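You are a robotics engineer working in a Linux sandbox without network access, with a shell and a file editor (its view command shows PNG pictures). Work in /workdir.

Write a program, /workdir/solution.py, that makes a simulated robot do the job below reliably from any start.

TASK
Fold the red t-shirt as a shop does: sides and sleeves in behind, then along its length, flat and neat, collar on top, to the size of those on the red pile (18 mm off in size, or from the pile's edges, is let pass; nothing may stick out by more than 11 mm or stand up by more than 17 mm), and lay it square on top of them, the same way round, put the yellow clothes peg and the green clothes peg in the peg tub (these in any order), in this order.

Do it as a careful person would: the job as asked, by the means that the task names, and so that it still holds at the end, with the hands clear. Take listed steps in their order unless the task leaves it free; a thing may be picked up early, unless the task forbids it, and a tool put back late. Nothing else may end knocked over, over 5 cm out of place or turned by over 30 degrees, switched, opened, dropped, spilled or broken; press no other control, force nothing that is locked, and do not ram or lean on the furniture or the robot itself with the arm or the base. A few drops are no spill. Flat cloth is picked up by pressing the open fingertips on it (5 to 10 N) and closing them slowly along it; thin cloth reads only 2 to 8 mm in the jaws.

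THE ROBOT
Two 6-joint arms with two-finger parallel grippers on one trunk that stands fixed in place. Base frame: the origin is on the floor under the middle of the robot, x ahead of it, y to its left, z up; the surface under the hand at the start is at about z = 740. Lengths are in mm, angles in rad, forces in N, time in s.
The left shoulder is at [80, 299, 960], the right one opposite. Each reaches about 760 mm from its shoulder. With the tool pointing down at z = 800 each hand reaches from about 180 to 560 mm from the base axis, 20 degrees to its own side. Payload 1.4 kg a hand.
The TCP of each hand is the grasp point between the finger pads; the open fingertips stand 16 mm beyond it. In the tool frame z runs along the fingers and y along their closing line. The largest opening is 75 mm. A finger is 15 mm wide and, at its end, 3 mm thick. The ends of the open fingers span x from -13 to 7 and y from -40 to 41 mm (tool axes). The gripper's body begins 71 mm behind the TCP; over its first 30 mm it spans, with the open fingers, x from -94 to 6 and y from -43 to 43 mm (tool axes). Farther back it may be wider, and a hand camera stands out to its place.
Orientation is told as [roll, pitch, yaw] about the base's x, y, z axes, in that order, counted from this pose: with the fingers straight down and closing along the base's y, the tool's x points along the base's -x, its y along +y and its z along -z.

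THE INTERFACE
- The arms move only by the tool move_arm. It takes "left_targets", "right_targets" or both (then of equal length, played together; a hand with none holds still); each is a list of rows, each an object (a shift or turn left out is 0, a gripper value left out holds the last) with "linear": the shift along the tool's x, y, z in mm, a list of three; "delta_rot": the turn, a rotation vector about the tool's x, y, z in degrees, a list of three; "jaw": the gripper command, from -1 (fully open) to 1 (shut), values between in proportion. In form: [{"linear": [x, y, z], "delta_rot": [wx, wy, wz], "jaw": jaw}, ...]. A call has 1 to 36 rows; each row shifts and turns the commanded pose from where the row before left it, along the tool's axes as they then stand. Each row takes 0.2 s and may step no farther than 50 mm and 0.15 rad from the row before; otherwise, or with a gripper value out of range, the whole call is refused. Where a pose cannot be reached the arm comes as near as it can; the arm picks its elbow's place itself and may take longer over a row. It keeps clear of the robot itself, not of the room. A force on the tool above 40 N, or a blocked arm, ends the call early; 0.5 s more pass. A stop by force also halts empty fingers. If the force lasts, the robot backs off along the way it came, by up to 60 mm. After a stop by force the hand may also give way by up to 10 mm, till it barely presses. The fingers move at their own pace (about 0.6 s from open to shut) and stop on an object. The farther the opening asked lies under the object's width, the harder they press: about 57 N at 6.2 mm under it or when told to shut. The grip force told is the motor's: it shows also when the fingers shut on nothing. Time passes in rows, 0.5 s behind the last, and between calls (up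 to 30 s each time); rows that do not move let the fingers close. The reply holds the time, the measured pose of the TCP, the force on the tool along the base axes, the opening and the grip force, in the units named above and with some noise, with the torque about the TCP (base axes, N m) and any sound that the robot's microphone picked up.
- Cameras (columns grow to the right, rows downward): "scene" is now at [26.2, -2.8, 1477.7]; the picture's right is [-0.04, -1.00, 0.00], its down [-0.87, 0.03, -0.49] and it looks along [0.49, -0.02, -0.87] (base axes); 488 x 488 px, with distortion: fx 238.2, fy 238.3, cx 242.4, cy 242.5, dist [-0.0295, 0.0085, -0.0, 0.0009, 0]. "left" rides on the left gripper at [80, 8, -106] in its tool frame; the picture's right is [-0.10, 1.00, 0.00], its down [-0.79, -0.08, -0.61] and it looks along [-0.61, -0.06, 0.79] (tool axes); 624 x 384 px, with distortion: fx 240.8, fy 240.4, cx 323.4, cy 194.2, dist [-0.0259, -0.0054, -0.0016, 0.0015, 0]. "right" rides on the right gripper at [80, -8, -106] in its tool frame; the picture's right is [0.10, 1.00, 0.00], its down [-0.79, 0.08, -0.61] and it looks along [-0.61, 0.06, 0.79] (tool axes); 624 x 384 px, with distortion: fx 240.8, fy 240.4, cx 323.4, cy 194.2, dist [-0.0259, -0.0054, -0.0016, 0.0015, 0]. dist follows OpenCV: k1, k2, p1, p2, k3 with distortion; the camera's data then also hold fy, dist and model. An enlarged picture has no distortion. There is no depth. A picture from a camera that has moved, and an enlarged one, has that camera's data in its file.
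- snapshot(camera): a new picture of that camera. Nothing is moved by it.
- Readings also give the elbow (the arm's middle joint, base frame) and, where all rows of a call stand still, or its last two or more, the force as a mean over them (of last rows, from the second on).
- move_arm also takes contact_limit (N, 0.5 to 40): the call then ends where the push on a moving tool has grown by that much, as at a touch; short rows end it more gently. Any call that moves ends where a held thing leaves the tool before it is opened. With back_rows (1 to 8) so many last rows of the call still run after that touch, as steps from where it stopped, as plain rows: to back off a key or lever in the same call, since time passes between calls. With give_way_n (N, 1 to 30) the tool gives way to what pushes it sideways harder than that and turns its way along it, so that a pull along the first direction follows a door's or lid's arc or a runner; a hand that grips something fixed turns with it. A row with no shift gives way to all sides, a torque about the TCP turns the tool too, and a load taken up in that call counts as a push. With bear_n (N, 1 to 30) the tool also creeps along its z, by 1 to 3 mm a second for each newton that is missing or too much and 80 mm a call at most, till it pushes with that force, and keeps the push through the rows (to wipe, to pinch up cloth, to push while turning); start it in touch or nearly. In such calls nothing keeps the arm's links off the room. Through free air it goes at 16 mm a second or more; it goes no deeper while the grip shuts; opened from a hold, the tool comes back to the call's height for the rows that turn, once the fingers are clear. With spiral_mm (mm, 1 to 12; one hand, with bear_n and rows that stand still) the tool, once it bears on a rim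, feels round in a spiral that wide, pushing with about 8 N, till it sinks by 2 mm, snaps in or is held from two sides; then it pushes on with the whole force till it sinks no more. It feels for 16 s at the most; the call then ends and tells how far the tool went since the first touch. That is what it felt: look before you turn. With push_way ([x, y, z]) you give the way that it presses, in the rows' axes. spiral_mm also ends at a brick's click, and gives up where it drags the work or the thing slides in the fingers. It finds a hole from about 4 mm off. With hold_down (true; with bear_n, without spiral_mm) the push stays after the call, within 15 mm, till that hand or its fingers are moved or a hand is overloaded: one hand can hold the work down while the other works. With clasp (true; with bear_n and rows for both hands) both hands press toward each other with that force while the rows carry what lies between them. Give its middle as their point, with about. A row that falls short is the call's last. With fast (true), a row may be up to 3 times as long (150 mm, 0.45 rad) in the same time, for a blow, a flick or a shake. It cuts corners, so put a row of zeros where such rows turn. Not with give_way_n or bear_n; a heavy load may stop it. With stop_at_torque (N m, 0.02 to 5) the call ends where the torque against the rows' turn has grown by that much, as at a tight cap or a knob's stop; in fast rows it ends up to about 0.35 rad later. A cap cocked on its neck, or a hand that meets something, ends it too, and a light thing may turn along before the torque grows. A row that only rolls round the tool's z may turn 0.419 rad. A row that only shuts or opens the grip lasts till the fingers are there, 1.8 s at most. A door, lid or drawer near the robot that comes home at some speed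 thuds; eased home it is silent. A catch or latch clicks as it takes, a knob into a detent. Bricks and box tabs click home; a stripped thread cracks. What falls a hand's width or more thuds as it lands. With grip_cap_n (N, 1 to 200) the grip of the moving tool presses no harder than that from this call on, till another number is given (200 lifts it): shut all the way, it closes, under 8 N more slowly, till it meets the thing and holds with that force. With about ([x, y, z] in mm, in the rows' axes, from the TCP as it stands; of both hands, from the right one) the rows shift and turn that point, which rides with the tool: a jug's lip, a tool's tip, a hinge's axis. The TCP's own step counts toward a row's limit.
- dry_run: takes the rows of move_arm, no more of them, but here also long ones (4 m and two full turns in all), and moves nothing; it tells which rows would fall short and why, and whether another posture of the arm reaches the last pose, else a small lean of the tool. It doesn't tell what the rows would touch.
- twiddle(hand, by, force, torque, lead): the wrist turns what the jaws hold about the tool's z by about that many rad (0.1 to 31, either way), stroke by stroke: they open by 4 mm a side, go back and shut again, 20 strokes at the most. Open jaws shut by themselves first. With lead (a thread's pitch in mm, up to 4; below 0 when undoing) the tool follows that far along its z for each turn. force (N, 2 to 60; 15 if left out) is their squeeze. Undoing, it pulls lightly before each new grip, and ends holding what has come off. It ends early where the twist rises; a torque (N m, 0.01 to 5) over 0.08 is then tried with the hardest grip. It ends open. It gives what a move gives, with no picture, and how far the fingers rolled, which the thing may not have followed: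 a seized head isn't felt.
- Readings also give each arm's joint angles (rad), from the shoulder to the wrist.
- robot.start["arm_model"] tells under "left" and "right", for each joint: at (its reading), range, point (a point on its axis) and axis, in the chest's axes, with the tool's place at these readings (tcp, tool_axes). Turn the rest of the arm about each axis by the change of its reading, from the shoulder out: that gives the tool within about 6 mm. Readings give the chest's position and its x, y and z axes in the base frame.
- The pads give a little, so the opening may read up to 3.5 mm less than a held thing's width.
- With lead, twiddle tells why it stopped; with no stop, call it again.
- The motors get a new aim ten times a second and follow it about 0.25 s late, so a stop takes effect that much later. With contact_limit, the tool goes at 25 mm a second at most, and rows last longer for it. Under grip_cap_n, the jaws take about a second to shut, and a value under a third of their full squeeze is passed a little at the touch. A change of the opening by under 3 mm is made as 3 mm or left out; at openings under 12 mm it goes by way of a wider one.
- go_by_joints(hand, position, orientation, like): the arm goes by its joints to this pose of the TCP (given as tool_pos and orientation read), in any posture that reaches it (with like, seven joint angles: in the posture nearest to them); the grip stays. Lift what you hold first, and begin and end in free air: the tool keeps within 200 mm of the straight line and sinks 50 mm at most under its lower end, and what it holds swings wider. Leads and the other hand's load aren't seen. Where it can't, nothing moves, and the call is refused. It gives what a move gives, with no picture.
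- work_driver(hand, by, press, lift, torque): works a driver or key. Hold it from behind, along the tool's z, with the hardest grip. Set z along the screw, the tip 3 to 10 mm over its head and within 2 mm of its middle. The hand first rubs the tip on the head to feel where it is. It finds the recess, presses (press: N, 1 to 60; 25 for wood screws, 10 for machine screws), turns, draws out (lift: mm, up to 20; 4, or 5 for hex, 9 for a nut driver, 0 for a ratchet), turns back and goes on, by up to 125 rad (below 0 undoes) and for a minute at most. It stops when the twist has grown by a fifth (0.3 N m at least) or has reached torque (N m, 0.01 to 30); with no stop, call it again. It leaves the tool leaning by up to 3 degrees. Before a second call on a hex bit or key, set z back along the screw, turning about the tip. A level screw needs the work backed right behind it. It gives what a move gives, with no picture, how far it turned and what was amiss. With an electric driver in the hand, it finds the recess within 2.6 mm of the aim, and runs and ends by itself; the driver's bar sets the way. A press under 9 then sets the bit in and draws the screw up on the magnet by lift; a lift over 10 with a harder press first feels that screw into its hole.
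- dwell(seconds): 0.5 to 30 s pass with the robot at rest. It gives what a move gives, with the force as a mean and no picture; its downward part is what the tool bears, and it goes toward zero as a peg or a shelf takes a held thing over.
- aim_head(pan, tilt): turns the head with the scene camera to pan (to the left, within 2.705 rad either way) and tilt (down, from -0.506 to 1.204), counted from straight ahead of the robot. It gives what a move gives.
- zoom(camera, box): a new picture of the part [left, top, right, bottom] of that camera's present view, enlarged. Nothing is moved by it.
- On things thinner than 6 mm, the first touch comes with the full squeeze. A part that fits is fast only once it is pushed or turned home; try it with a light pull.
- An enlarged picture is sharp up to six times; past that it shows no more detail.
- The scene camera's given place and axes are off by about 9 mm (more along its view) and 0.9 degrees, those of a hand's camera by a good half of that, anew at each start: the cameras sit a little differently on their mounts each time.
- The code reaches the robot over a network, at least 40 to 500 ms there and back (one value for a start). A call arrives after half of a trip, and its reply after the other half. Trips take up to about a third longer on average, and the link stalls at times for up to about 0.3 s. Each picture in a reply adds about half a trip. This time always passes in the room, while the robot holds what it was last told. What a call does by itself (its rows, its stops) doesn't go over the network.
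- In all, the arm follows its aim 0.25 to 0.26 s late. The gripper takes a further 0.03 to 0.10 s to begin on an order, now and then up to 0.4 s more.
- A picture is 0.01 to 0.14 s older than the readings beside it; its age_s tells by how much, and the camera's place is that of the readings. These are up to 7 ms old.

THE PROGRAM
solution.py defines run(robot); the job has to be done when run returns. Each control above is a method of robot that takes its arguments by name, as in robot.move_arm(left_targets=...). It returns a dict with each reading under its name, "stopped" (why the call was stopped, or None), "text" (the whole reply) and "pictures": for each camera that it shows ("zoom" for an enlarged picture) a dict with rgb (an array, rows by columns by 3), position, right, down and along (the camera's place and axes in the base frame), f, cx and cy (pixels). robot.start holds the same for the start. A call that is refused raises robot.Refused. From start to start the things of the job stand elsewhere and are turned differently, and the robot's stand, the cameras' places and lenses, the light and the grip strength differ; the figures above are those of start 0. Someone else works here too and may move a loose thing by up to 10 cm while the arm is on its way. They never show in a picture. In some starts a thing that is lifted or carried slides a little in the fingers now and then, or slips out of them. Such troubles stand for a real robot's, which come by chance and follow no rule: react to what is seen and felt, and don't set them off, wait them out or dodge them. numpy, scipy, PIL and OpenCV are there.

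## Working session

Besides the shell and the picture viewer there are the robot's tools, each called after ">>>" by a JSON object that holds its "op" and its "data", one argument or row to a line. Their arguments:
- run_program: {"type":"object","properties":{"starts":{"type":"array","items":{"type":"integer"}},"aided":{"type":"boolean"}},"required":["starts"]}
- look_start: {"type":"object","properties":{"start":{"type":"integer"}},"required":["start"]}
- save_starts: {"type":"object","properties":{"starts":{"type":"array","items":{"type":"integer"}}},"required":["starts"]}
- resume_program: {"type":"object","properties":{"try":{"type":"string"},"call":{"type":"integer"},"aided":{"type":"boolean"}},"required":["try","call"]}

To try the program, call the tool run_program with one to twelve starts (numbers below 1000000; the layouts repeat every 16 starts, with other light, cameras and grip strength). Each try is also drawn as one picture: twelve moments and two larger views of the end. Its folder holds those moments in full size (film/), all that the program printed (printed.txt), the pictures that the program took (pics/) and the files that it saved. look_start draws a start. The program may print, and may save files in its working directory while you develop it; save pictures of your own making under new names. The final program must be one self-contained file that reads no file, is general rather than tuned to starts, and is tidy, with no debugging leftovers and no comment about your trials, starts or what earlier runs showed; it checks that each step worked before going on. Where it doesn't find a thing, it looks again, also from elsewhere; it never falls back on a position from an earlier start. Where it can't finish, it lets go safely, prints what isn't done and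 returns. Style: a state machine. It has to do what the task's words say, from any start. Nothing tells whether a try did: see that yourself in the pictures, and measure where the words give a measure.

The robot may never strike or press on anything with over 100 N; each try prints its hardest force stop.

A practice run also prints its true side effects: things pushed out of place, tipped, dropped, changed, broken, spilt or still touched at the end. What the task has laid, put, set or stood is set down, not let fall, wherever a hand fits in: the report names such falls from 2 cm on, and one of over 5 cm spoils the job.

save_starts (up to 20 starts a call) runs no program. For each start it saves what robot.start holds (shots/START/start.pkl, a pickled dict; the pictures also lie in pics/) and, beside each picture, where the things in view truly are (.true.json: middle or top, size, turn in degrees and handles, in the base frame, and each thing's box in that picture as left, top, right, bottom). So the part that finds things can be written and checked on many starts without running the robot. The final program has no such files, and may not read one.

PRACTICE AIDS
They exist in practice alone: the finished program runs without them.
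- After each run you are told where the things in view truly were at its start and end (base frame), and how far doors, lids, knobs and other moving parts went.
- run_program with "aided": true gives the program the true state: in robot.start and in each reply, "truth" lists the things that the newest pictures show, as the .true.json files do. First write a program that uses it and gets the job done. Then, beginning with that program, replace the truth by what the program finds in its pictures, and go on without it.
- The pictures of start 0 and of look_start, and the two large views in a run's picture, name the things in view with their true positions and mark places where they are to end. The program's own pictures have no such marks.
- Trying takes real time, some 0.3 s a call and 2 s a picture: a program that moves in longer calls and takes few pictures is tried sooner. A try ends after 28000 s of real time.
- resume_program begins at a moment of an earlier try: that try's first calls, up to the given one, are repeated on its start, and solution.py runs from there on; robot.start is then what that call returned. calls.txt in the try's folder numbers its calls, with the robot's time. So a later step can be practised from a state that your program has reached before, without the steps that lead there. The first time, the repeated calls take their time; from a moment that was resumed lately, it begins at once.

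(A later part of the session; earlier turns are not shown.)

```bash
cd /workdir; cat dev/f1_core.py
```

```text
"""Folds the red t-shirt, lays it on the pile, then puts the two clothes pegs in the tub."""
from itertools import chain, islice, product

import cv2
import numpy as np
from scipy.optimize import least_squares
from scipy.spatial import cKDTree
from scipy.spatial.transform import Rotation

# Lengths are in mm, angles in rad, forces in N.
TABLE = 740.0
CLOTH = TABLE + 2.5
SIDES, SIGNS = ("left", "right"), (1, -1)
UP = np.array([0.0, 0.0, 1.0])


class Trouble(Exception):
    """A step did not work."""


class Barred(Trouble):
    """A move was not begun, since an arm could not have made it."""


# ---------------------------------------------------------------- geometry

def unit(v):
    v = np.asarray(v, float)
    return v / np.linalg.norm(v)


def heading(angle):
    return np.array([np.cos(angle), np.sin(angle)])


def bearing(v):
    return float(np.arctan2(v[1], v[0]))


def wrap(angle):
    return (angle + np.pi) % (2 * np.pi) - np.pi


def at(xy, z):
    return np.array([xy[0], xy[1], z], float)


def skew(a):
    return np.array([[0, -a[2], a[1]], [a[2], 0, -a[0]], [-a[1], a[0], 0]], float)


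def turn(vector):
    return cv2.Rodrigues(np.asarray(vector, float))[0]


def turn_vector(matrix):
    return Rotation.from_matrix(matrix).as_rotvec()


def dot(a, b):
    return (a * b).sum(axis=-1)


def cross(a, b):
    return a[..., [1, 2, 0]] * b[..., [2, 0, 1]] - a[..., [2, 0, 1]] * b[..., [1, 2, 0]]


def attitude(yaw, pitch=0.0, lean=0.0):
    """Tool axes: the hand camera faces `yaw`; the fingers are tipped that way by `pitch`, and to its left by `lean`."""
    return turn([0, 0, yaw]) @ turn([lean, 0, 0]) @ turn([0, -pitch, 0]) @ np.diag([-1.0, 1.0, -1.0])


def spun(tool, angle):
    return turn(angle * UP) @ tool


def tipped(tool, way):
    """The tool with its fingers tipped toward a level direction, by that vector's length."""
    return turn([way[1], -way[0], 0]) @ tool


def facing(tool):
    """The yaw and the pitch of an attitude."""
    return bearing(tool[:, 1]) - np.pi / 2, float(np.arctan2(-tool[2, 0], -tool[2, 2]))


def blend(a, b, t):
    """The pose at fraction t of the way from pose a to pose b."""
    return a[0] + t * (b[0] - a[0]), a[1] @ turn(t * turn_vector(a[1].T @ b[1]))


def stride(a, b):
    return np.linalg.norm(b[0] - a[0]), np.linalg.norm(turn_vector(a[1].T @ b[1]))


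class Frame:
    """A place and a direction on the table; u runs along the direction and v to its left."""

    def __init__(self, origin, angle):
        self.origin, self.angle = np.array(origin[:2], float), float(angle)
        self.axes = np.array([heading(angle), heading(angle + np.pi / 2)])

    def world(self, uv):
        return np.asarray(uv, float) @ self.axes + self.origin

    def local(self, xy):
        return (np.asarray(xy, float)[..., :2] - self.origin) @ self.axes.T

    def place(self, frame):
        """Where a frame lies that is given in this one's terms."""
        return Frame(self.world(frame.origin), self.angle + frame.angle)

    def relate(self, frame):
        """A frame in this one's terms."""
        return Frame(self.local(frame.origin), wrap(frame.angle - self.angle))


def distance(a, b):
    return float(np.linalg.norm(a.origin - b.origin))


def rectangle(length, width):
    return np.array([[1, 1], [1, -1], [-1, -1], [-1, 1]]) * [length / 2, width / 2]


def room(frame, size, points):
    """How far the nearest of some points lies outside a rectangle centred on a frame."""
    gaps = np.abs(frame.local(np.atleast_2d(points))) - np.divide(size, 2)
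    return float((np.linalg.norm(np.maximum(gaps, 0), axis=1) + np.minimum(gaps.max(axis=1), 0)).min())


def fractions(count):
    return np.arange(1, count + 1) / count


def resample(knots, step):
    """Rows at even steps along a line of knots; the first three columns count as the place."""
    knots = np.array(knots, float)
    lengths = np.r_[0, np.cumsum(np.linalg.norm(np.diff(knots[:, :3], axis=0), axis=1) + 1e-6)]
    marks = lengths[-1] * fractions(int(lengths[-1] / step) + 1)
    return np.stack([np.interp(marks, lengths, column) for column in knots.T], axis=1)


# ---------------------------------------------------------------- arms

JOINTS = [0, 1, 3, 4, 5, 6]
FRICTION = np.radians([0.4, 0.3, 0.92, 0.95, 0.78, 0.74])
SHOULDER_FRICTION = np.radians([0, 0.12, 0, 0, 0, 0])
STIFFNESS = np.array([80.0, 80.0, 80.0, 10.0, 10.0, 10.0])
FLEX = np.array([0.06, 0.15, 0.55])
TIP = np.array([0.0, 0.0, 16.0])
OPEN = 75.0
PLATE = np.array([169.0, 841.0])
HAND_PARTS = np.array([[80, 0, -106, 23], [6, 62, -75, 8], [6, -62, -75, 8], [-94, 62, -75, 8], [-94, -62, -75, 8]])
HAND_BULK = np.array([[-44, 0, -150, 43], [-44, 0, -120, 24], [0, 0, -110, 14], [40, 0, -108, 14], [80, 0, -106, 16],
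                      [-16, 0, -45, 15], [-5, 0, 0, 15]] + [[x, y, -85, 15] for x in (-75, -44, -13) for y in (-42, 0, 42)])
TURNS = np.array(list(product(np.arange(-8, 9) * 0.07, repeat=3)))
SHOULDER_OUT, UPPER_ARM, FOREARM, FOREARM_BENT, WRIST, HAND, HAND_BENT = 20.0, 264.0, 252.3, 0.2404, 74.0, 182.4, 44.0


class Arm:
    """One arm: its joints as read and as commanded, and how its true pose differs from the readings."""

    def __init__(self, side, start):
        model = start["arm_model"][side]
        chest = np.array(start["chest position"])
        self.side = side
        self.zero = np.array(model["at"])[JOINTS]
        self.points = np.array(model["point"])[JOINTS] + chest
        self.axes = np.array([unit(model["axis"][j]) for j in JOINTS])
        self.skews = [(skew(a), skew(a) @ skew(a)) for a in self.axes]
        self.limits = np.array(model["range"])[JOINTS] + [0.07, -0.07]
        self.limits[2, 0] = FOREARM_BENT + 0.3
        self.tcp = np.array(model["tcp"]) + chest
        self.tool = Rotation.from_matrix(np.array(model["tool_axes"]).T).as_matrix()
        self.base = self.points[0, :2]
        self.offset, self.flex = np.zeros(6), FLEX.copy()
        picture = start["pictures"][side]
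        self.eye = self.tool.T @ (picture["position"] - self.tcp)
        self.eye_axes = self.tool.T @ camera_axes(picture)
        self.opening = OPEN
        self.read(start)
        self.rest()

    def read(self, reply):
        self.joints = np.array(reply[self.side + "_joint angles"])[JOINTS]
        self.width = reply[self.side + "_width"]
        self.force = np.array(reply[self.side + "_wrist_force"])

    def rest(self):
        """Takes the arm's present readings for what it was last told."""
        self.aim, self.command = self.joints, self.chain(self.joints)[:2]

    def chain(self, q):
        """TCP, tool axes, joint points and joint axes of the rigid arm."""
        spin, shift = np.eye(3), np.zeros(3)
        points, axes = np.empty((6, 3)), np.empty((6, 3))
        for j, angle in enumerate(q - self.zero):
            points[j], axes[j] = spin @ self.points[j] + shift, spin @ self.axes[j]
            spin = spin @ (np.eye(3) + np.sin(angle) * self.skews[j][0] + (1 - np.cos(angle)) * self.skews[j][1])
            shift = points[j] - spin @ self.points[j]
        return spin @ self.tcp + shift, spin @ self.tool, points, axes

    def unchain(self, point, tools):
        """Elbow-up joint angles of the rigid arm that put the fingertips at a point, for each of some attitudes."""
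        x, z, sign = tools[..., 0], tools[..., 2], self.axes[0, 2]
        wrist = point - HAND_BENT * x - HAND * z - at(self.base, self.points[1, 2])
        facing = np.arctan2(wrist[:, 1], wrist[:, 0])
        out = np.c_[np.cos(facing), np.sin(facing), np.zeros(len(x))]
        tilt = np.arctan2(dot(z, out), -z[:, 2])
        level = -np.cos(tilt)[:, None] * out - np.sin(tilt)[:, None] * UP
        far, high = dot(wrist, out) - SHOULDER_OUT - WRIST * np.sin(tilt), wrist[:, 2] + WRIST * np.cos(tilt)
        elbow = np.arccos(np.clip((far ** 2 + high ** 2 - UPPER_ARM ** 2 - FOREARM ** 2)
                                  / (2 * UPPER_ARM * FOREARM), -1, 1))
        shoulder = np.arctan2(far, high) - np.arctan2(FOREARM * np.sin(elbow), UPPER_ARM + FOREARM * np.cos(elbow))
        return np.c_[sign * facing, shoulder, elbow + FOREARM_BENT, np.pi - tilt - shoulder - elbow - FOREARM_BENT,
                     np.pi / 2 - sign * np.arcsin(dot(z, cross(UP, out))),
                     sign * np.arctan2(dot(x, cross(z, level)), dot(x, level))]

    def weight(self, q):
        """Torque of the arm's own weight about the shoulder, elbow and wrist, in N m."""
        tcp, tool, points, axes = self.chain(q)
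        centres = np.array([(points[1] + points[2]) / 2, (points[2] + points[3]) / 2, points[3], points[4],
                            tcp + tool @ [-35, 0, -100]])
        masses = np.array([1.2, 1.0, 0.45, 0.4, 0.8]) * 9.81e-3
        return np.array([masses[j - 1:] @ cross(centres[j - 1:] - points[j], -UP) @ axes[j] for j in (1, 2, 3)])

    def bend(self, q):
        """True joint angles less the read ones."""
        return self.offset + np.radians(np.r_[0, self.flex * self.weight(q), 0, 0])

    def friction(self, q):
        """How far a turning joint trails its command."""
        return FRICTION + SHOULDER_FRICTION * abs(self.weight(q)[0])

    def give(self, q, force):
        """How far the soft joints must be commanded beyond q for the fingertips to press with a force."""
        tcp, tool, points, axes = self.chain(q)
        return cross(axes, tcp + tool @ TIP - points) @ force / 1000 / STIFFNESS

    def clears_plate(self, q):
        """Whether the hand's camera and body, commanded to q, stay off the robot's base plate."""
        tcp, tool = self.chain(q)[:2]
        gaps = (tcp + HAND_PARTS[:, :3] @ tool.T)[:, [0, 2]] - PLATE
        return bool((gaps.max(axis=1) > HAND_PARTS[:, 3]).all())

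    def bulk(self, q):
        """Balls (centre and radius) that fill the arm and its hand."""
        tcp, tool, points, _ = self.chain(q)
        links = np.vstack([np.linspace(points[j], points[j + 1], count) for j, count in ((1, 9), (2, 9), (3, 3))])
        return np.vstack([np.c_[links, np.full(len(links), 46)], np.c_[tcp + HAND_BULK[:, :3] @ tool.T, HAND_BULK[:, 3]]])

    def pose(self, q=None):
        """True pose of the point between the fingertips, at the present joint readings unless others are given."""
        q = self.joints if q is None else q
        tcp, tool = self.chain(q + self.bend(q))[:2]
        return tcp + tool @ TIP, tool

    def goal(self):
        return self.pose(self.aim)

    def outward(self, point):
        return bearing(point[:2] - self.base)

    def range_to(self, point):
        return float(np.linalg.norm(point[:2] - self.base))

    def holds(self, least=1.0):
        """Whether the fingers were told to shut and have something between them."""
        return self.opening == 0 and self.width >= least

    def first_of(self, point, tools):
        """Joint readings for the first of some attitudes that the arm's joints and the base plate allow at a point."""
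        angles = self.unchain(point, tools)
        parts = point + (HAND_PARTS[:, :3] - TIP) @ tools.transpose(0, 2, 1)
        chosen = angles[0]
        for _ in range(2):
            readings = angles - self.bend(chosen)
            (tcp, tool), (tip, true_tool) = self.chain(chosen)[:2], self.pose(chosen)
            gaps = (tcp + ((parts - tip) @ true_tool + TIP) @ tool.T)[..., [0, 2]] - PLATE
            good = ((readings > self.limits[:, 0]) & (readings < self.limits[:, 1])).all(axis=1)
            good &= (angles[:, 2] > self.limits[2, 0]) & (gaps.max(axis=2) > HAND_PARTS[:, 3] + 3).all(axis=1)
            if not good.any():
                return None
            chosen = readings[np.argmax(good)]
        return chosen

    def solve(self, pose, yield_by=0.0):
        """Joint readings that bring the fingertips to a pose, or None.

        The hand turns away from the attitude as far as it must, by yield_by at most; it rather tips outward or inward.
        """
        point, tool = pose
        q = self.first_of(point, tool[None])
        if q is not None or not yield_by:
            return q
        tips = np.outer(np.arange(0.015, yield_by, 0.015), [1, -1]).ravel()
        others = TURNS[np.linalg.norm(TURNS, axis=1) < yield_by]
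        turns = np.vstack([tips[:, None] * at(heading(self.outward(point) - np.pi / 2), 0), others])
        order = np.argsort(np.r_[np.abs(tips), 1.4 * np.linalg.norm(others, axis=1) + 0.05])
        return self.first_of(point, Rotation.from_rotvec(turns[order]).as_matrix() @ tool)

    def reach(self, pose, yield_by=0.0):
        q = self.solve(pose, yield_by)
        if q is None:
            raise Barred(f"the {self.side} hand cannot reach {np.round(pose[0])}")
        return q


def clearance(balls, others):
    return float((np.linalg.norm(balls[:, None, :3] - others[:, :3], axis=2) - balls[:, 3:] - others[:, 3]).min())


class Body:
    """Moves the arms along true poses, making up for the joints' friction."""

    def __init__(self, robot):
        self.robot = robot
        self.arms = {side: Arm(side, robot.start) for side in SIDES}

    def take(self, reply):
        for arm in self.arms.values():
            arm.read(reply)
        return reply

    def wait(self, seconds):
        return self.take(self.robot.dwell(seconds=seconds))

    def send(self, tracks, widths=None, **options):
        """Commands joint tracks of equal length as rows, with an opening for each row if given."""
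        poses = {s: [self.arms[s].command] + [self.arms[s].chain(q)[:2] for q in tracks[s]] for s in tracks}
        rows, reached = {s: [] for s in tracks}, {s: [] for s in tracks}
        for i in range(len(next(iter(tracks.values())))):
            strides = [stride(poses[s][i], poses[s][i + 1]) for s in tracks]
            parts = int(max(max(length / 49, angle / 0.147) for length, angle in strides)) + 1
            for s in tracks:
                before = poses[s][i]
                for k in range(1, parts + 1):
                    after = blend(poses[s][i], poses[s][i + 1], k / parts)
                    row = step_row(before, after)
                    if widths and s in widths:
                        row["jaw"] = jaw(widths[s][i])
                    rows[s].append(row)
                    reached[s].append(after)
                    before = after
        total = len(next(iter(rows.values())))
        for first in range(0, total, 36):
            targets = {s + "_targets": rows[s][first:first + 36] for s in tracks}
            verdict = self.robot.dry_run(**targets)["text"]
            if "fall short" in verdict:
                if not first:
                    raise Barred(verdict)
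                for s in tracks:
                    self.arms[s].aim = self.arms[s].joints
                raise Trouble(verdict)
            reply = self.take(self.robot.move_arm(**targets, **options))
            for s in tracks:
                self.arms[s].command = reached[s][min(first + 36, total) - 1]
                if widths and s in widths:
< truncated lines 360-410 >
...s()}, **options)

    def grip(self, sides, opening, **options):
        """Sets the opening of some hands and leaves the arms as they are."""
        for side in sides:
            self.arms[side].opening = opening
        return self.take(self.robot.move_arm(**{s + "_targets": [{"jaw": jaw(opening)}] for s in sides}, **options))


def step_row(before, after):
    return {"linear": (before[1].T @ (after[0] - before[0])).tolist(),
            "delta_rot": np.degrees(turn_vector(before[1].T @ after[1])).tolist()}


def jaw(width):
    return float(np.clip(1 - 2 * width / OPEN, -1, 1))


# ---------------------------------------------------------------- cameras

def camera_axes(picture):
    return Rotation.from_matrix(np.array([picture["right"], picture["down"], picture["along"]]).T).as_matrix()


class View:
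    """A picture with the true place and axes of its camera."""

    def __init__(self, picture, place, axes):
        self.rgb, self.place, self.axes = picture["rgb"], place, axes
        self.focus = np.array([picture["f"], picture.get("fy", picture["f"])], float)
        self.centre = np.array([picture["cx"], picture["cy"]], float)
        self.lens = np.array(picture.get("dist", np.zeros(5)), float)

    def project(self, points):
        local = (np.asarray(points, float) - self.place) @ self.axes
        depth = np.maximum(local[..., 2], 1e-3)
        x, y = local[..., 0] / depth, local[..., 1] / depth
        k1, k2, p1, p2, k3 = self.lens
        r = np.minimum(x * x + y * y, 3.0)
        gain = 1 + r * (k1 + r * (k2 + r * k3))
        bent = np.stack([x * gain + 2 * p1 * x * y + p2 * (r + 2 * x * x),
                         y * gain + p1 * (r + 2 * y * y) + 2 * p2 * x * y], -1)
        return bent * self.focus + self.centre

    def sights(self, pixels):
        """Lines of sight in the camera's own axes."""
        flat = ((np.asarray(pixels, float).reshape(-1, 2) - self.centre) / self.focus)[:, None]
        flat = cv2.undistortPointsIter(flat, np.eye(3), self.lens, None, None, (3, 20, 1e-7))[:, 0]
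        return np.c_[flat, np.ones(len(flat))]

    def onto(self, pixels, z):
        rays = self.sights(pixels) @ self.axes.T
        return self.place[:2] + rays[:, :2] * ((z - self.place[2]) / np.minimum(rays[:, 2], -1e-3))[:, None]

    def plan(self, frame, us, vs, z):
        """The picture as seen from above on the level z: rows are the u and columns the v of a frame."""
        grid = frame.world(np.stack(np.meshgrid(us, vs, indexing="ij"), -1))
        pixels = self.project(np.dstack([grid, np.full(grid.shape[:2], z)])).astype(np.float32)
        return cv2.remap(self.rgb, pixels[..., 0], pixels[..., 1], cv2.INTER_LINEAR)


def channels(rgb, blur=0.7):
    return cv2.split(cv2.GaussianBlur(rgb.astype(np.float32), (0, 0), blur))


def is_red(rgb):
    r, g, b = channels(rgb)
    return (g < 0.62 * r) & (b < 0.62 * r) & (b > 0.45 * g) & (r > 45)


def red_edges(rgb):
    """Pixels, to a fraction, where red meets something lighter."""
    r, g, _ = channels(rgb)
    level = g - 0.65 * r
    dark = cv2.dilate((r < 70).astype(np.uint8), np.ones((3, 3))) > 0
    found = []
    for down, right in ((1, 0), (0, 1)):
        a, b = level[:level.shape[0] - down, :level.shape[1] - right], level[down:, right:]
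        rows, cols = np.nonzero((a * b < 0) & (np.abs(a - b) > 5) & ~dark[:a.shape[0], :a.shape[1]])
        t = a[rows, cols] / (a[rows, cols] - b[rows, cols])
        found.append(np.c_[cols + t * right, rows + t * down])
    return np.vstack(found)


# ---------------------------------------------------------------- the shirt's pattern and calibration on it

# u runs from the hem to the collar, v from the middle to one side.
HALF_SHIRT = np.array([[0, 182], [295, 182], [281, 220], [379, 281], [388, 274.5], [429, 206], [457, 152],
                       [487, 73], [499, 57], [488, 35]], float)
SHIRT = np.vstack([HALF_SHIRT, [[483.5, 0]], HALF_SHIRT[::-1] * [1, -1]])
PRINT = np.array([[291, -42.5], [291, 42.5], [377, 42.5], [377, -42.5]])
FINGER_ENDS = np.array([[3.2, -38.6, 16.0], [3.2, 38.6, 16.0]])


class Outline:
    """Closed lines on the table, as close points with their normals."""

    def __init__(self, polygons, keep=None):
        points, normals = [], []
        for polygon in polygons:
            for a, b in zip(polygon, np.roll(polygon, -1, axis=0)):
                count = int(np.linalg.norm(b - a) / 1.5) + 1
                points.append(a + (b - a) * (np.arange(count)[:, None] + 0.5) / count)
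                normals.append(np.tile(unit(b - a)[::-1] * [1, -1], (count, 1)))
        self.points, self.normals = np.vstack(points), np.vstack(normals)
        if keep:
            kept = keep(*self.points.T)
            self.points, self.normals = self.points[kept], self.normals[kept]
        self.tree = cKDTree(self.points)


def register(view, outline, pivot, spread, scales, start=None):
    """The shift and the turn about a pivot that make a camera see the cloth's edges on an outline.

    Returns them (mm, degrees), the number of edge pixels that fit, and the information matrix.
    """
    pixels = red_edges(view.rgb)
    x = np.zeros(6) if start is None else np.array(start, float)
    if len(pixels) < 30:
        return x, 0, np.zeros((6, 6))
    sights = view.sights(pixels) @ view.axes.T
    prior = np.diag(np.repeat(spread, 3) ** -2.0)
    for scale in scales:
        spin = turn(np.radians(x[3:]))
        place, rays = pivot + spin @ (view.place - pivot) + x[:3], sights @ spin.T
        rays = rays[rays[:, 2] < -0.15]
        spots = place + rays * ((CLOTH - place[2]) / rays[:, 2])[:, None]
        gap, nearest = outline.tree.query(spots[:, :2])
        normals = outline.normals[nearest]
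        planes = np.c_[normals, -(normals * rays[:, :2]).sum(axis=1) / rays[:, 2]]
        per_mm = view.focus[0] * rays[:, 2] / (CLOTH - place[2]) / np.linalg.norm(planes, axis=1)
        errors = ((spots[:, :2] - outline.points[nearest]) * normals).sum(axis=1) * per_mm
        slopes = np.c_[planes, np.radians(cross(spots - pivot - x[:3], planes))] * per_mm[:, None]
        weights = (gap * per_mm < 5 * scale) / (scale ** 2 + errors ** 2) / 12
        information = (slopes.T * weights) @ slopes
        x = x - np.linalg.solve(information + prior, (slopes.T * weights) @ errors + prior @ x)
    return x, int((gap * per_mm < 1.5).sum()), information


COARSE = [25, 20, 16, 12, 10, 8, 6, 5, 4, 3, 2, 2, 1.5, 1, 1, 0.8, 0.8]


def finger_pixels(pictures, expected):
    """Where the two open fingertips show in a hand camera: the tops of what stays dark in all its pictures."""
    light = np.percentile([p["rgb"].max(axis=2) for p in pictures], 75, axis=0).astype(np.float32)
    found = []
    for u, v in np.round(expected).astype(int):
        patch = cv2.resize(light[v - 30:v + 45, u - 30:u + 30], None, fx=4, fy=4, interpolation=cv2.INTER_LINEAR)
        dark = patch < (np.percentile(patch, 4) + np.median(patch[:60])) / 2
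        count, labels, stats, _ = cv2.connectedComponentsWithStats(dark.astype(np.uint8))
        if count < 2:
            return expected
        rows, cols = np.nonzero(labels == 1 + np.argmax(stats[1:, cv2.CC_STAT_AREA]))
        top = rows < rows.min() + 8
        found.append([u - 30 + (cols[top].mean() - 1.5) / 4, v - 30 + (rows.min() - 2) / 4])
    return np.array(found)


class Eyes:
    """The cameras, and the calibration that puts them and the two arms in one frame."""

    def __init__(self, body):
        self.body, self.robot = body, body.robot
        self.shift, self.spin = np.zeros(3), np.eye(3)
        self.whole = None

    def scene_view(self, picture):
        axes = camera_axes(picture)
        return View(picture, picture["position"] + axes @ self.shift, axes @ self.spin)

    def aim(self, pan, tilt):
        self.body.take(self.robot.aim_head(pan=pan, tilt=tilt))
        return self.scene()

    def scene(self):
        self.whole = self.scene_view(self.robot.snapshot(camera="scene")["pictures"]["scene"])
        return self.whole

    def close_up(self, points, margin=30.0):
        """An enlarged scene picture of the part of the table that holds some points."""
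        corners = [at(p + np.array(d) * margin, z) for p in np.asarray(points, float)[:, :2]
                   for d in ((1, 1), (1, -1), (-1, 1), (-1, -1)) for z in (TABLE, TABLE + 50)]
        pixels = self.whole.project(corners)
        size = np.array(self.whole.rgb.shape[1::-1]) - 1
        half = min(max(np.ptp(pixels, axis=0).max() / 2, 42), size.min() / 2)
        middle = np.clip((pixels.min(axis=0) + pixels.max(axis=0)) / 2, half, size - half)
        box = [int(v) for v in np.r_[middle - half, middle + half]]
        return self.scene_view(self.robot.zoom(camera="scene", box=box)["pictures"]["zoom"])

    def hand_picture(self, side):
        return self.robot.snapshot(camera=side)["pictures"][side]

    def hand_view(self, side, picture=None, joints=None):
        arm = self.body.arms[side]
        tip, tool = arm.pose(joints)
        picture = self.hand_picture(side) if picture is None else picture
        return View(picture, tip + tool @ (arm.eye - TIP), tool @ arm.eye_axes)

    def look_at(self, side, point, depth):
        """Takes a hand to where its camera has a point clear of the fingers, and returns that view."""
        arm = self.body.arms[side]
        tool = attitude(arm.outward(point), np.clip((arm.range_to(point) - 370) / 400, -0.3, 0.6))
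        self.body.travel({side: (point - tool @ (arm.eye - TIP + [-0.28 * depth, 0, depth]), tool)})
        return self.hand_view(side)

    def fit_scene(self, view, shirt):
        """Corrects the scene camera so that it sees the flat shirt at a given place."""
        outline = Outline([shirt.world(SHIRT), shirt.world(PRINT)])
        x, fitting, _ = register(view, outline, view.place, (10.0, 1.0), COARSE)
        given = view.axes @ self.spin.T
        self.shift = self.shift + given.T @ x[:3]
        view.place, view.axes = view.place + x[:3], turn(np.radians(x[3:])) @ view.axes
        self.spin = given.T @ view.axes
        return fitting

    def fit_mount(self, side, pictures):
        """Places a hand camera by where it sees its own open fingertips."""
        arm = self.body.arms[side]
        view = View(pictures[0], arm.eye, arm.eye_axes)
        rays = view.sights(finger_pixels(pictures, view.project(FINGER_ENDS))) @ arm.eye_axes.T
        depths = np.linalg.lstsq(np.c_[-rays[0], rays[1]], FINGER_ENDS[1] - FINGER_ENDS[0], rcond=None)[0]
        eye = FINGER_ENDS.mean(axis=0) - (rays * depths[:, None]).mean(axis=0)
        if np.linalg.norm(eye - arm.eye) < 32:
            arm.eye = eye

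    def fit_arms(self, shots, shirt):
        """Fits the joints' errors and the shirt's place to hand pictures of the flat shirt.

        shots holds (side, joint readings, picture). Returns the shirt's place and each picture's misfit in mm.
        """
        arms, seen = self.body.arms, shirt
        mounts = {side: (arm.eye.copy(), arm.eye_axes.copy()) for side, arm in arms.items()}
        spread = np.r_[[1.0, 1.5, 1.5, 2.5, 2.5, 2.5], [0.06, 0.2, 0.5], [0.6] * 3]
        spread = np.r_[spread, spread, 15.0, 15.0, 1.0]
        x, scatter = np.zeros(27), np.diag([1.8] * 3 + [0.3] * 3) ** 2
        for wide in (True, False, False):
            outline, equations = Outline([shirt.world(SHIRT), shirt.world(PRINT)]), []
            for side, joints, picture in shots:
                arm, view = arms[side], self.hand_view(side, picture, joints)
                tip, tool = arm.pose(joints)
                starts = [np.zeros(6)] + ([np.r_[0, 0, 0, 4 * d] for d in np.vstack([np.eye(3), -np.eye(3)])] * wide)
                fits = [register(view, outline, tip, (15.0, 4.0), COARSE[0 if wide else 4:], s) for s in starts]
                change, fitting, information = max(fits, key=lambda fit: fit[1])
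                _, _, points, axes = arm.chain(joints + arm.bend(joints))
                by_joint = np.c_[np.radians(cross(axes, tip - points)), axes].T
                slopes, first = np.zeros((6, 27)), 12 * SIDES.index(side)
                slopes[:, first:first + 12] = np.c_[by_joint, by_joint[:, 1:4] * arm.weight(joints),
                                                    np.vstack([np.zeros((3, 3)), tool])]
                slopes[:2, 24:26] = -np.eye(2)
                slopes[:, 26] = -np.r_[np.radians(cross(UP, tip - at(shirt.origin, 0))), UP]
                noise = np.linalg.inv(information + 1e-4 * np.eye(6)) + scatter * (1 if fitting > 150 else 100)
                equations.append((np.linalg.inv(np.linalg.cholesky(noise)), slopes, change + slopes @ x))
            trust = np.ones(len(equations))
            for _ in range(8):
                rows = np.vstack([t * w @ s for t, (w, s, _) in zip(trust, equations)] + [np.diag(1 / spread)])
                sides = np.concatenate([t * w @ c for t, (w, _, c) in zip(trust, equations)] + [np.zeros(27)])
                x = np.linalg.lstsq(rows, sides, rcond=None)[0]
                trust = np.array([(1 + np.sum((w @ (s @ x - c)) ** 2) / 12) ** -0.5 for w, s, c in equations])
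            for side, values in zip(SIDES, x[:24].reshape(2, 12)):
                arm, spin = arms[side], turn(np.radians(values[9:]))
                arm.offset, arm.flex = np.radians(values[:6]), FLEX + values[6:9]
                arm.eye, arm.eye_axes = TIP + spin @ (mounts[side][0] - TIP), spin @ mounts[side][1]
            shirt = Frame(seen.origin + x[24:26], seen.angle + np.radians(x[26]))
        return shirt, np.array([np.linalg.norm((s @ x - c)[:3]) for _, s, c in equations])


def survey_poses(arm, shirt, corner, far_corner, count):
    """Varied poses over a part of the table from which the hand's camera sees much of the shirt's outline."""
    chance = np.random.default_rng(7)
    marks = Outline([shirt.world(SHIRT), shirt.world(PRINT)]).points[::12]
    marks = np.c_[marks, np.full(len(marks), CLOTH)]
    poses = []
    for k in range(count):
        share = np.array([k * 0.618 % 1, (k + 0.5) / count])
        point = at(corner + share * np.subtract(far_corner, corner), TABLE + (280 if k % 4 == 2 else 100))
        options = []
        for _ in range(6):
            yaw = arm.outward(point) + chance.uniform(-1.3, 1.3)
            q = arm.solve((point, attitude(yaw, *chance.uniform(-0.2, 0.2, 2))), 0.75)
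            if q is not None:
                tool = arm.pose(q)[1]
                local = (marks - point - tool @ (arm.eye - TIP)) @ tool @ arm.eye_axes
                flat = local[:, :2] / np.maximum(local[:, 2:], 1)
                seen = flat[(np.abs(flat[:, 0]) < 1.2) & (flat[:, 1] > -0.72) & (flat[:, 1] < -0.05)]
                if len(seen) > 8:
                    options.append((np.linalg.det(np.cov(seen.T)) * len(seen), (point, tool)))
        if options:
            poses.append(max(options, key=lambda option: option[0])[1])
    return sorted(poses, key=lambda pose: bearing(-pose[1][:2, 0]))
```

```bash
cd /workdir; cat dev/f3_hands.py
```

```text
# ---------------------------------------------------------------- pinching, holding and sliding

PINCH_FORCE = 7.0
DRAG_STEP, DRAG_OPENING = 18.0, 70.0


def pinch_poses(arm, spots, yaw, pitch=0.0, z=CLOTH, skew=0.6):
    """Poses for a pinch that the arm's reach and the base plate allow, those nearest to a wanted one first.

    spots holds places on the table, the better ones first; each pose comes with the index of its place.
    """
    choices = np.array(list(product(range(len(spots)), np.arange(-skew, skew + 0.01, 0.1), np.arange(-0.5, 0.88, 0.05))))
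    for index, turned, tip in choices[np.argsort(np.sum(((choices - [0, 0, pitch]) / [3, 0.3, 0.35]) ** 2, axis=1))]:
        point, tool = at(spots[int(index)], z + 7 * abs(np.sin(tip))), attitude(yaw + turned, tip)
        q = arm.solve((point + 35 * UP, tool))
        q = q if q is None else arm.solve((point + at(6 * heading(arm.outward(point)), 0), tool))
        if q is not None:
            push = arm.give(q, -1.15 * PINCH_FORCE * UP)
            if arm.clears_plate(q + push + arm.friction(q) * np.clip(push / 0.003, -1, 1)):
                yield int(index), (point, tool)


def pinch(body, poses, opening, force):
    """Presses the open fingertips on the cloth, closes them along it and lifts a little."""
    body.travel({s: (point + 35 * UP, tool) for s, (point, tool) in poses.items()}, dict.fromkeys(poses, opening))
    for s, (p, t) in poses.items(): log('pinch', s, p, np.degrees(facing(t)))  # DEV
    heights = [24, 14, 7, 2] + [0] * 11
    forces = force * np.r_[0, 0, 0, 0, 0.3, 0.6, np.linspace(0.85, 1.15, 9)]
    widths = np.r_[[opening] * 6, np.linspace(opening, 0, 7), 0, 0]
    tracks = {}
    for side, (point, tool) in poses.items():
        arm = body.arms[side]
        angles = [arm.reach((point + height * UP, tool), 0.3) for height in heights]
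        tracks[side] = [q + arm.give(q, -push * UP) for q, push in zip(angles, forces)]
    body.run(tracks, dict.fromkeys(poses, widths), settle=False)
    for s in poses: log('closed', s, body.arms[s].pose()[0] - poses[s][0], body.arms[s].width, body.arms[s].force)  # DEV
    body.follow({s: [(point + height * UP, tool) for height in (0, 8, 16)] for s, (point, tool) in poses.items()})


def pinch_up(body, side, spots, yaw, skew=0.6):
    """Pinches up flat cloth at the first of some spots that the hand can get at, and returns that spot's index."""
    arm, misses = body.arms[side], 0
    for index, pose in islice(pinch_poses(arm, spots, yaw, skew=skew), 14):
        try:
            pinch(body, {side: pose}, 38 + 8 * misses, PINCH_FORCE + misses)
        except Barred:
            continue
        if arm.holds():
            return index
        misses += 1
        if misses == 3:
            raise Trouble(f"the {side} hand's pinch takes no cloth")
    raise Barred(f"the {side} hand cannot get at the shirt")


def withdraw(body, sides, opening=22.0):
    """Opens the fingers and draws them back along themselves."""
    body.grip(sides, opening)
    paths = {}
    for side in sides:
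        point, tool = body.arms[side].goal()
        paths[side] = [(point - tool[:, 2] * back + rise * UP, tool)
                       for back, rise in ((10, 0), (22, 2), (30, 15), (30, 45), (30, 75))]
    body.follow(paths)


def carry(body, paths):
    """Takes the cloth along paths with both hands, and checks that they still have it."""
    body.follow(paths)
    err(body, *SIDES)  # DEV
    if not all(arm.holds() for arm in body.arms.values()):
        raise Trouble("the shirt slipped out of a hand")


class Hold:
    """Both hands' grips on a line across the shirt; the frame lies in the middle of that line.

    A knot is the frame's x, y, z and angle, and how far the fingers tip toward the collar and toward each other.
    """

    def __init__(self, body, frame):
        goals = {side: arm.goal() for side, arm in body.arms.items()}
        self.body = body
        self.grips = {s: frame.local(goals[s][0]) + [0, sign * SPREAD] for s, sign in zip(SIDES, SIGNS)}
        self.tools = {s: spun(goals[s][1], -frame.angle) for s in SIDES}
        self.knot = [*frame.origin, np.mean([goals[s][0][2] for s in SIDES]), frame.angle, 0, 0]

    def move(self, knots, step):
        """Goes through knots; where an arm is barred, the fingers trail less."""
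        for ease in (0, 0.15, 0.3):
            paths = {s: [] for s in SIDES}
            for x, y, z, angle, trail, inward in resample([self.knot, *knots], step):
                for s, sign in zip(SIDES, SIGNS):
                    tool = spun(tipped(self.tools[s], [trail - ease, -sign * inward]), angle)
                    paths[s].append((at(Frame((x, y), angle).world(self.grips[s]), z), tool))
            try:
                carry(self.body, paths)
            except Barred:
                log('barred', ease)  # DEV
                continue
            self.knot = knots[-1]
            return
        raise Barred("the hands cannot carry the shirt there")

    def release(self):
        """Opens the fingers and takes them off the fold sideways."""
        self.body.grip(SIDES, 30)
        across, paths = Frame((0, 0), self.knot[3]).axes[1], {}
        for side, sign in zip(SIDES, SIGNS):
            point, tool = self.body.arms[side].goal()
            paths[side] = [(point + at(sign * out * across, rise), tool)
                           for out, rise in ((10, 3), (22, 8), (34, 18), (42, 45), (42, 80))]
        self.body.follow(paths)


def slide(body, start, end, z, force):
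    """Presses the right hand's open fingertips on a stack and slides it from one frame to another."""
    arm = body.arms["right"]
    farthest = max(start, end, key=lambda frame: arm.range_to(frame.origin))
    short = max(0, arm.range_to(farthest.origin) - 560)
    grip = farthest.local(farthest.origin - short * heading(arm.outward(farthest.origin)))
    knots = np.array([[*frame.world(grip), z, frame.angle] for frame in (start, end)])
    yaw = np.average([arm.outward(knot) - knot[3] for knot in knots],
                     weights=[max(arm.range_to(knot) - 450, 20) for knot in knots])
    pull = at(0.5 * (force + 4) * unit(knots[1, :2] - knots[0, :2]), 0)

    def pose(knot):
        return knot[:3], attitude(yaw + knot[3], np.clip((arm.range_to(knot) - 470) / 230, 0, 0.6))

    def pressed(pose, share=0.0):
        q = arm.reach(pose, 0.5)
        return q + arm.give(q, share * pull - force * UP)

    def above(pose, heights):
        return [arm.reach((pose[0] + height * UP, pose[1]), 0.5) for height in heights]

    first = pose(knots[0])
    body.travel({"right": (first[0] + 70 * UP, first[1])}, {"right": DRAG_OPENING})
    body.run({"right": above(first, (40, 20, 8)) + [pressed(first)] * 2}, settle=False)
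    p0 = arm.pose()[0]; log('pressed', p0 - first[0], arm.force)  # DEV
    path = [pressed(first, 0.5)] + [pressed(pose(knot), 1.0) for knot in resample(knots, DRAG_STEP)]
    body.run({"right": path}, settle=False)
    log('drag miss', (arm.pose()[0] - p0)[:2] - (knots[-1] - knots[0])[:2], arm.force)  # DEV
    body.run({"right": [pressed(arm.pose())] + above(arm.pose(), (0, 10, 30, 70))})


def peg_pose(arm, frame, z, pitch):
    """The pose that holds a peg lying at a frame on the level z, and how far it is from an easy one."""
    options = []
    for yaw in (frame.angle, frame.angle + np.pi):
        twist = abs(wrap(yaw - arm.outward(frame.origin)))
        point, tool = at(frame.origin, z + 4), attitude(yaw, pitch)
        q = arm.solve((point - [8, 0, 2], tool), 0.55) if twist < 2.0 else None
        if q is not None and arm.solve((point + 70 * UP, arm.pose(q)[1]), 0.3) is not None:
            options.append((stride((point, tool), arm.pose(q))[1] + 0.05 * twist, (point, arm.pose(q)[1])))
    return min(options, key=lambda option: option[0], default=(np.inf, None))
```

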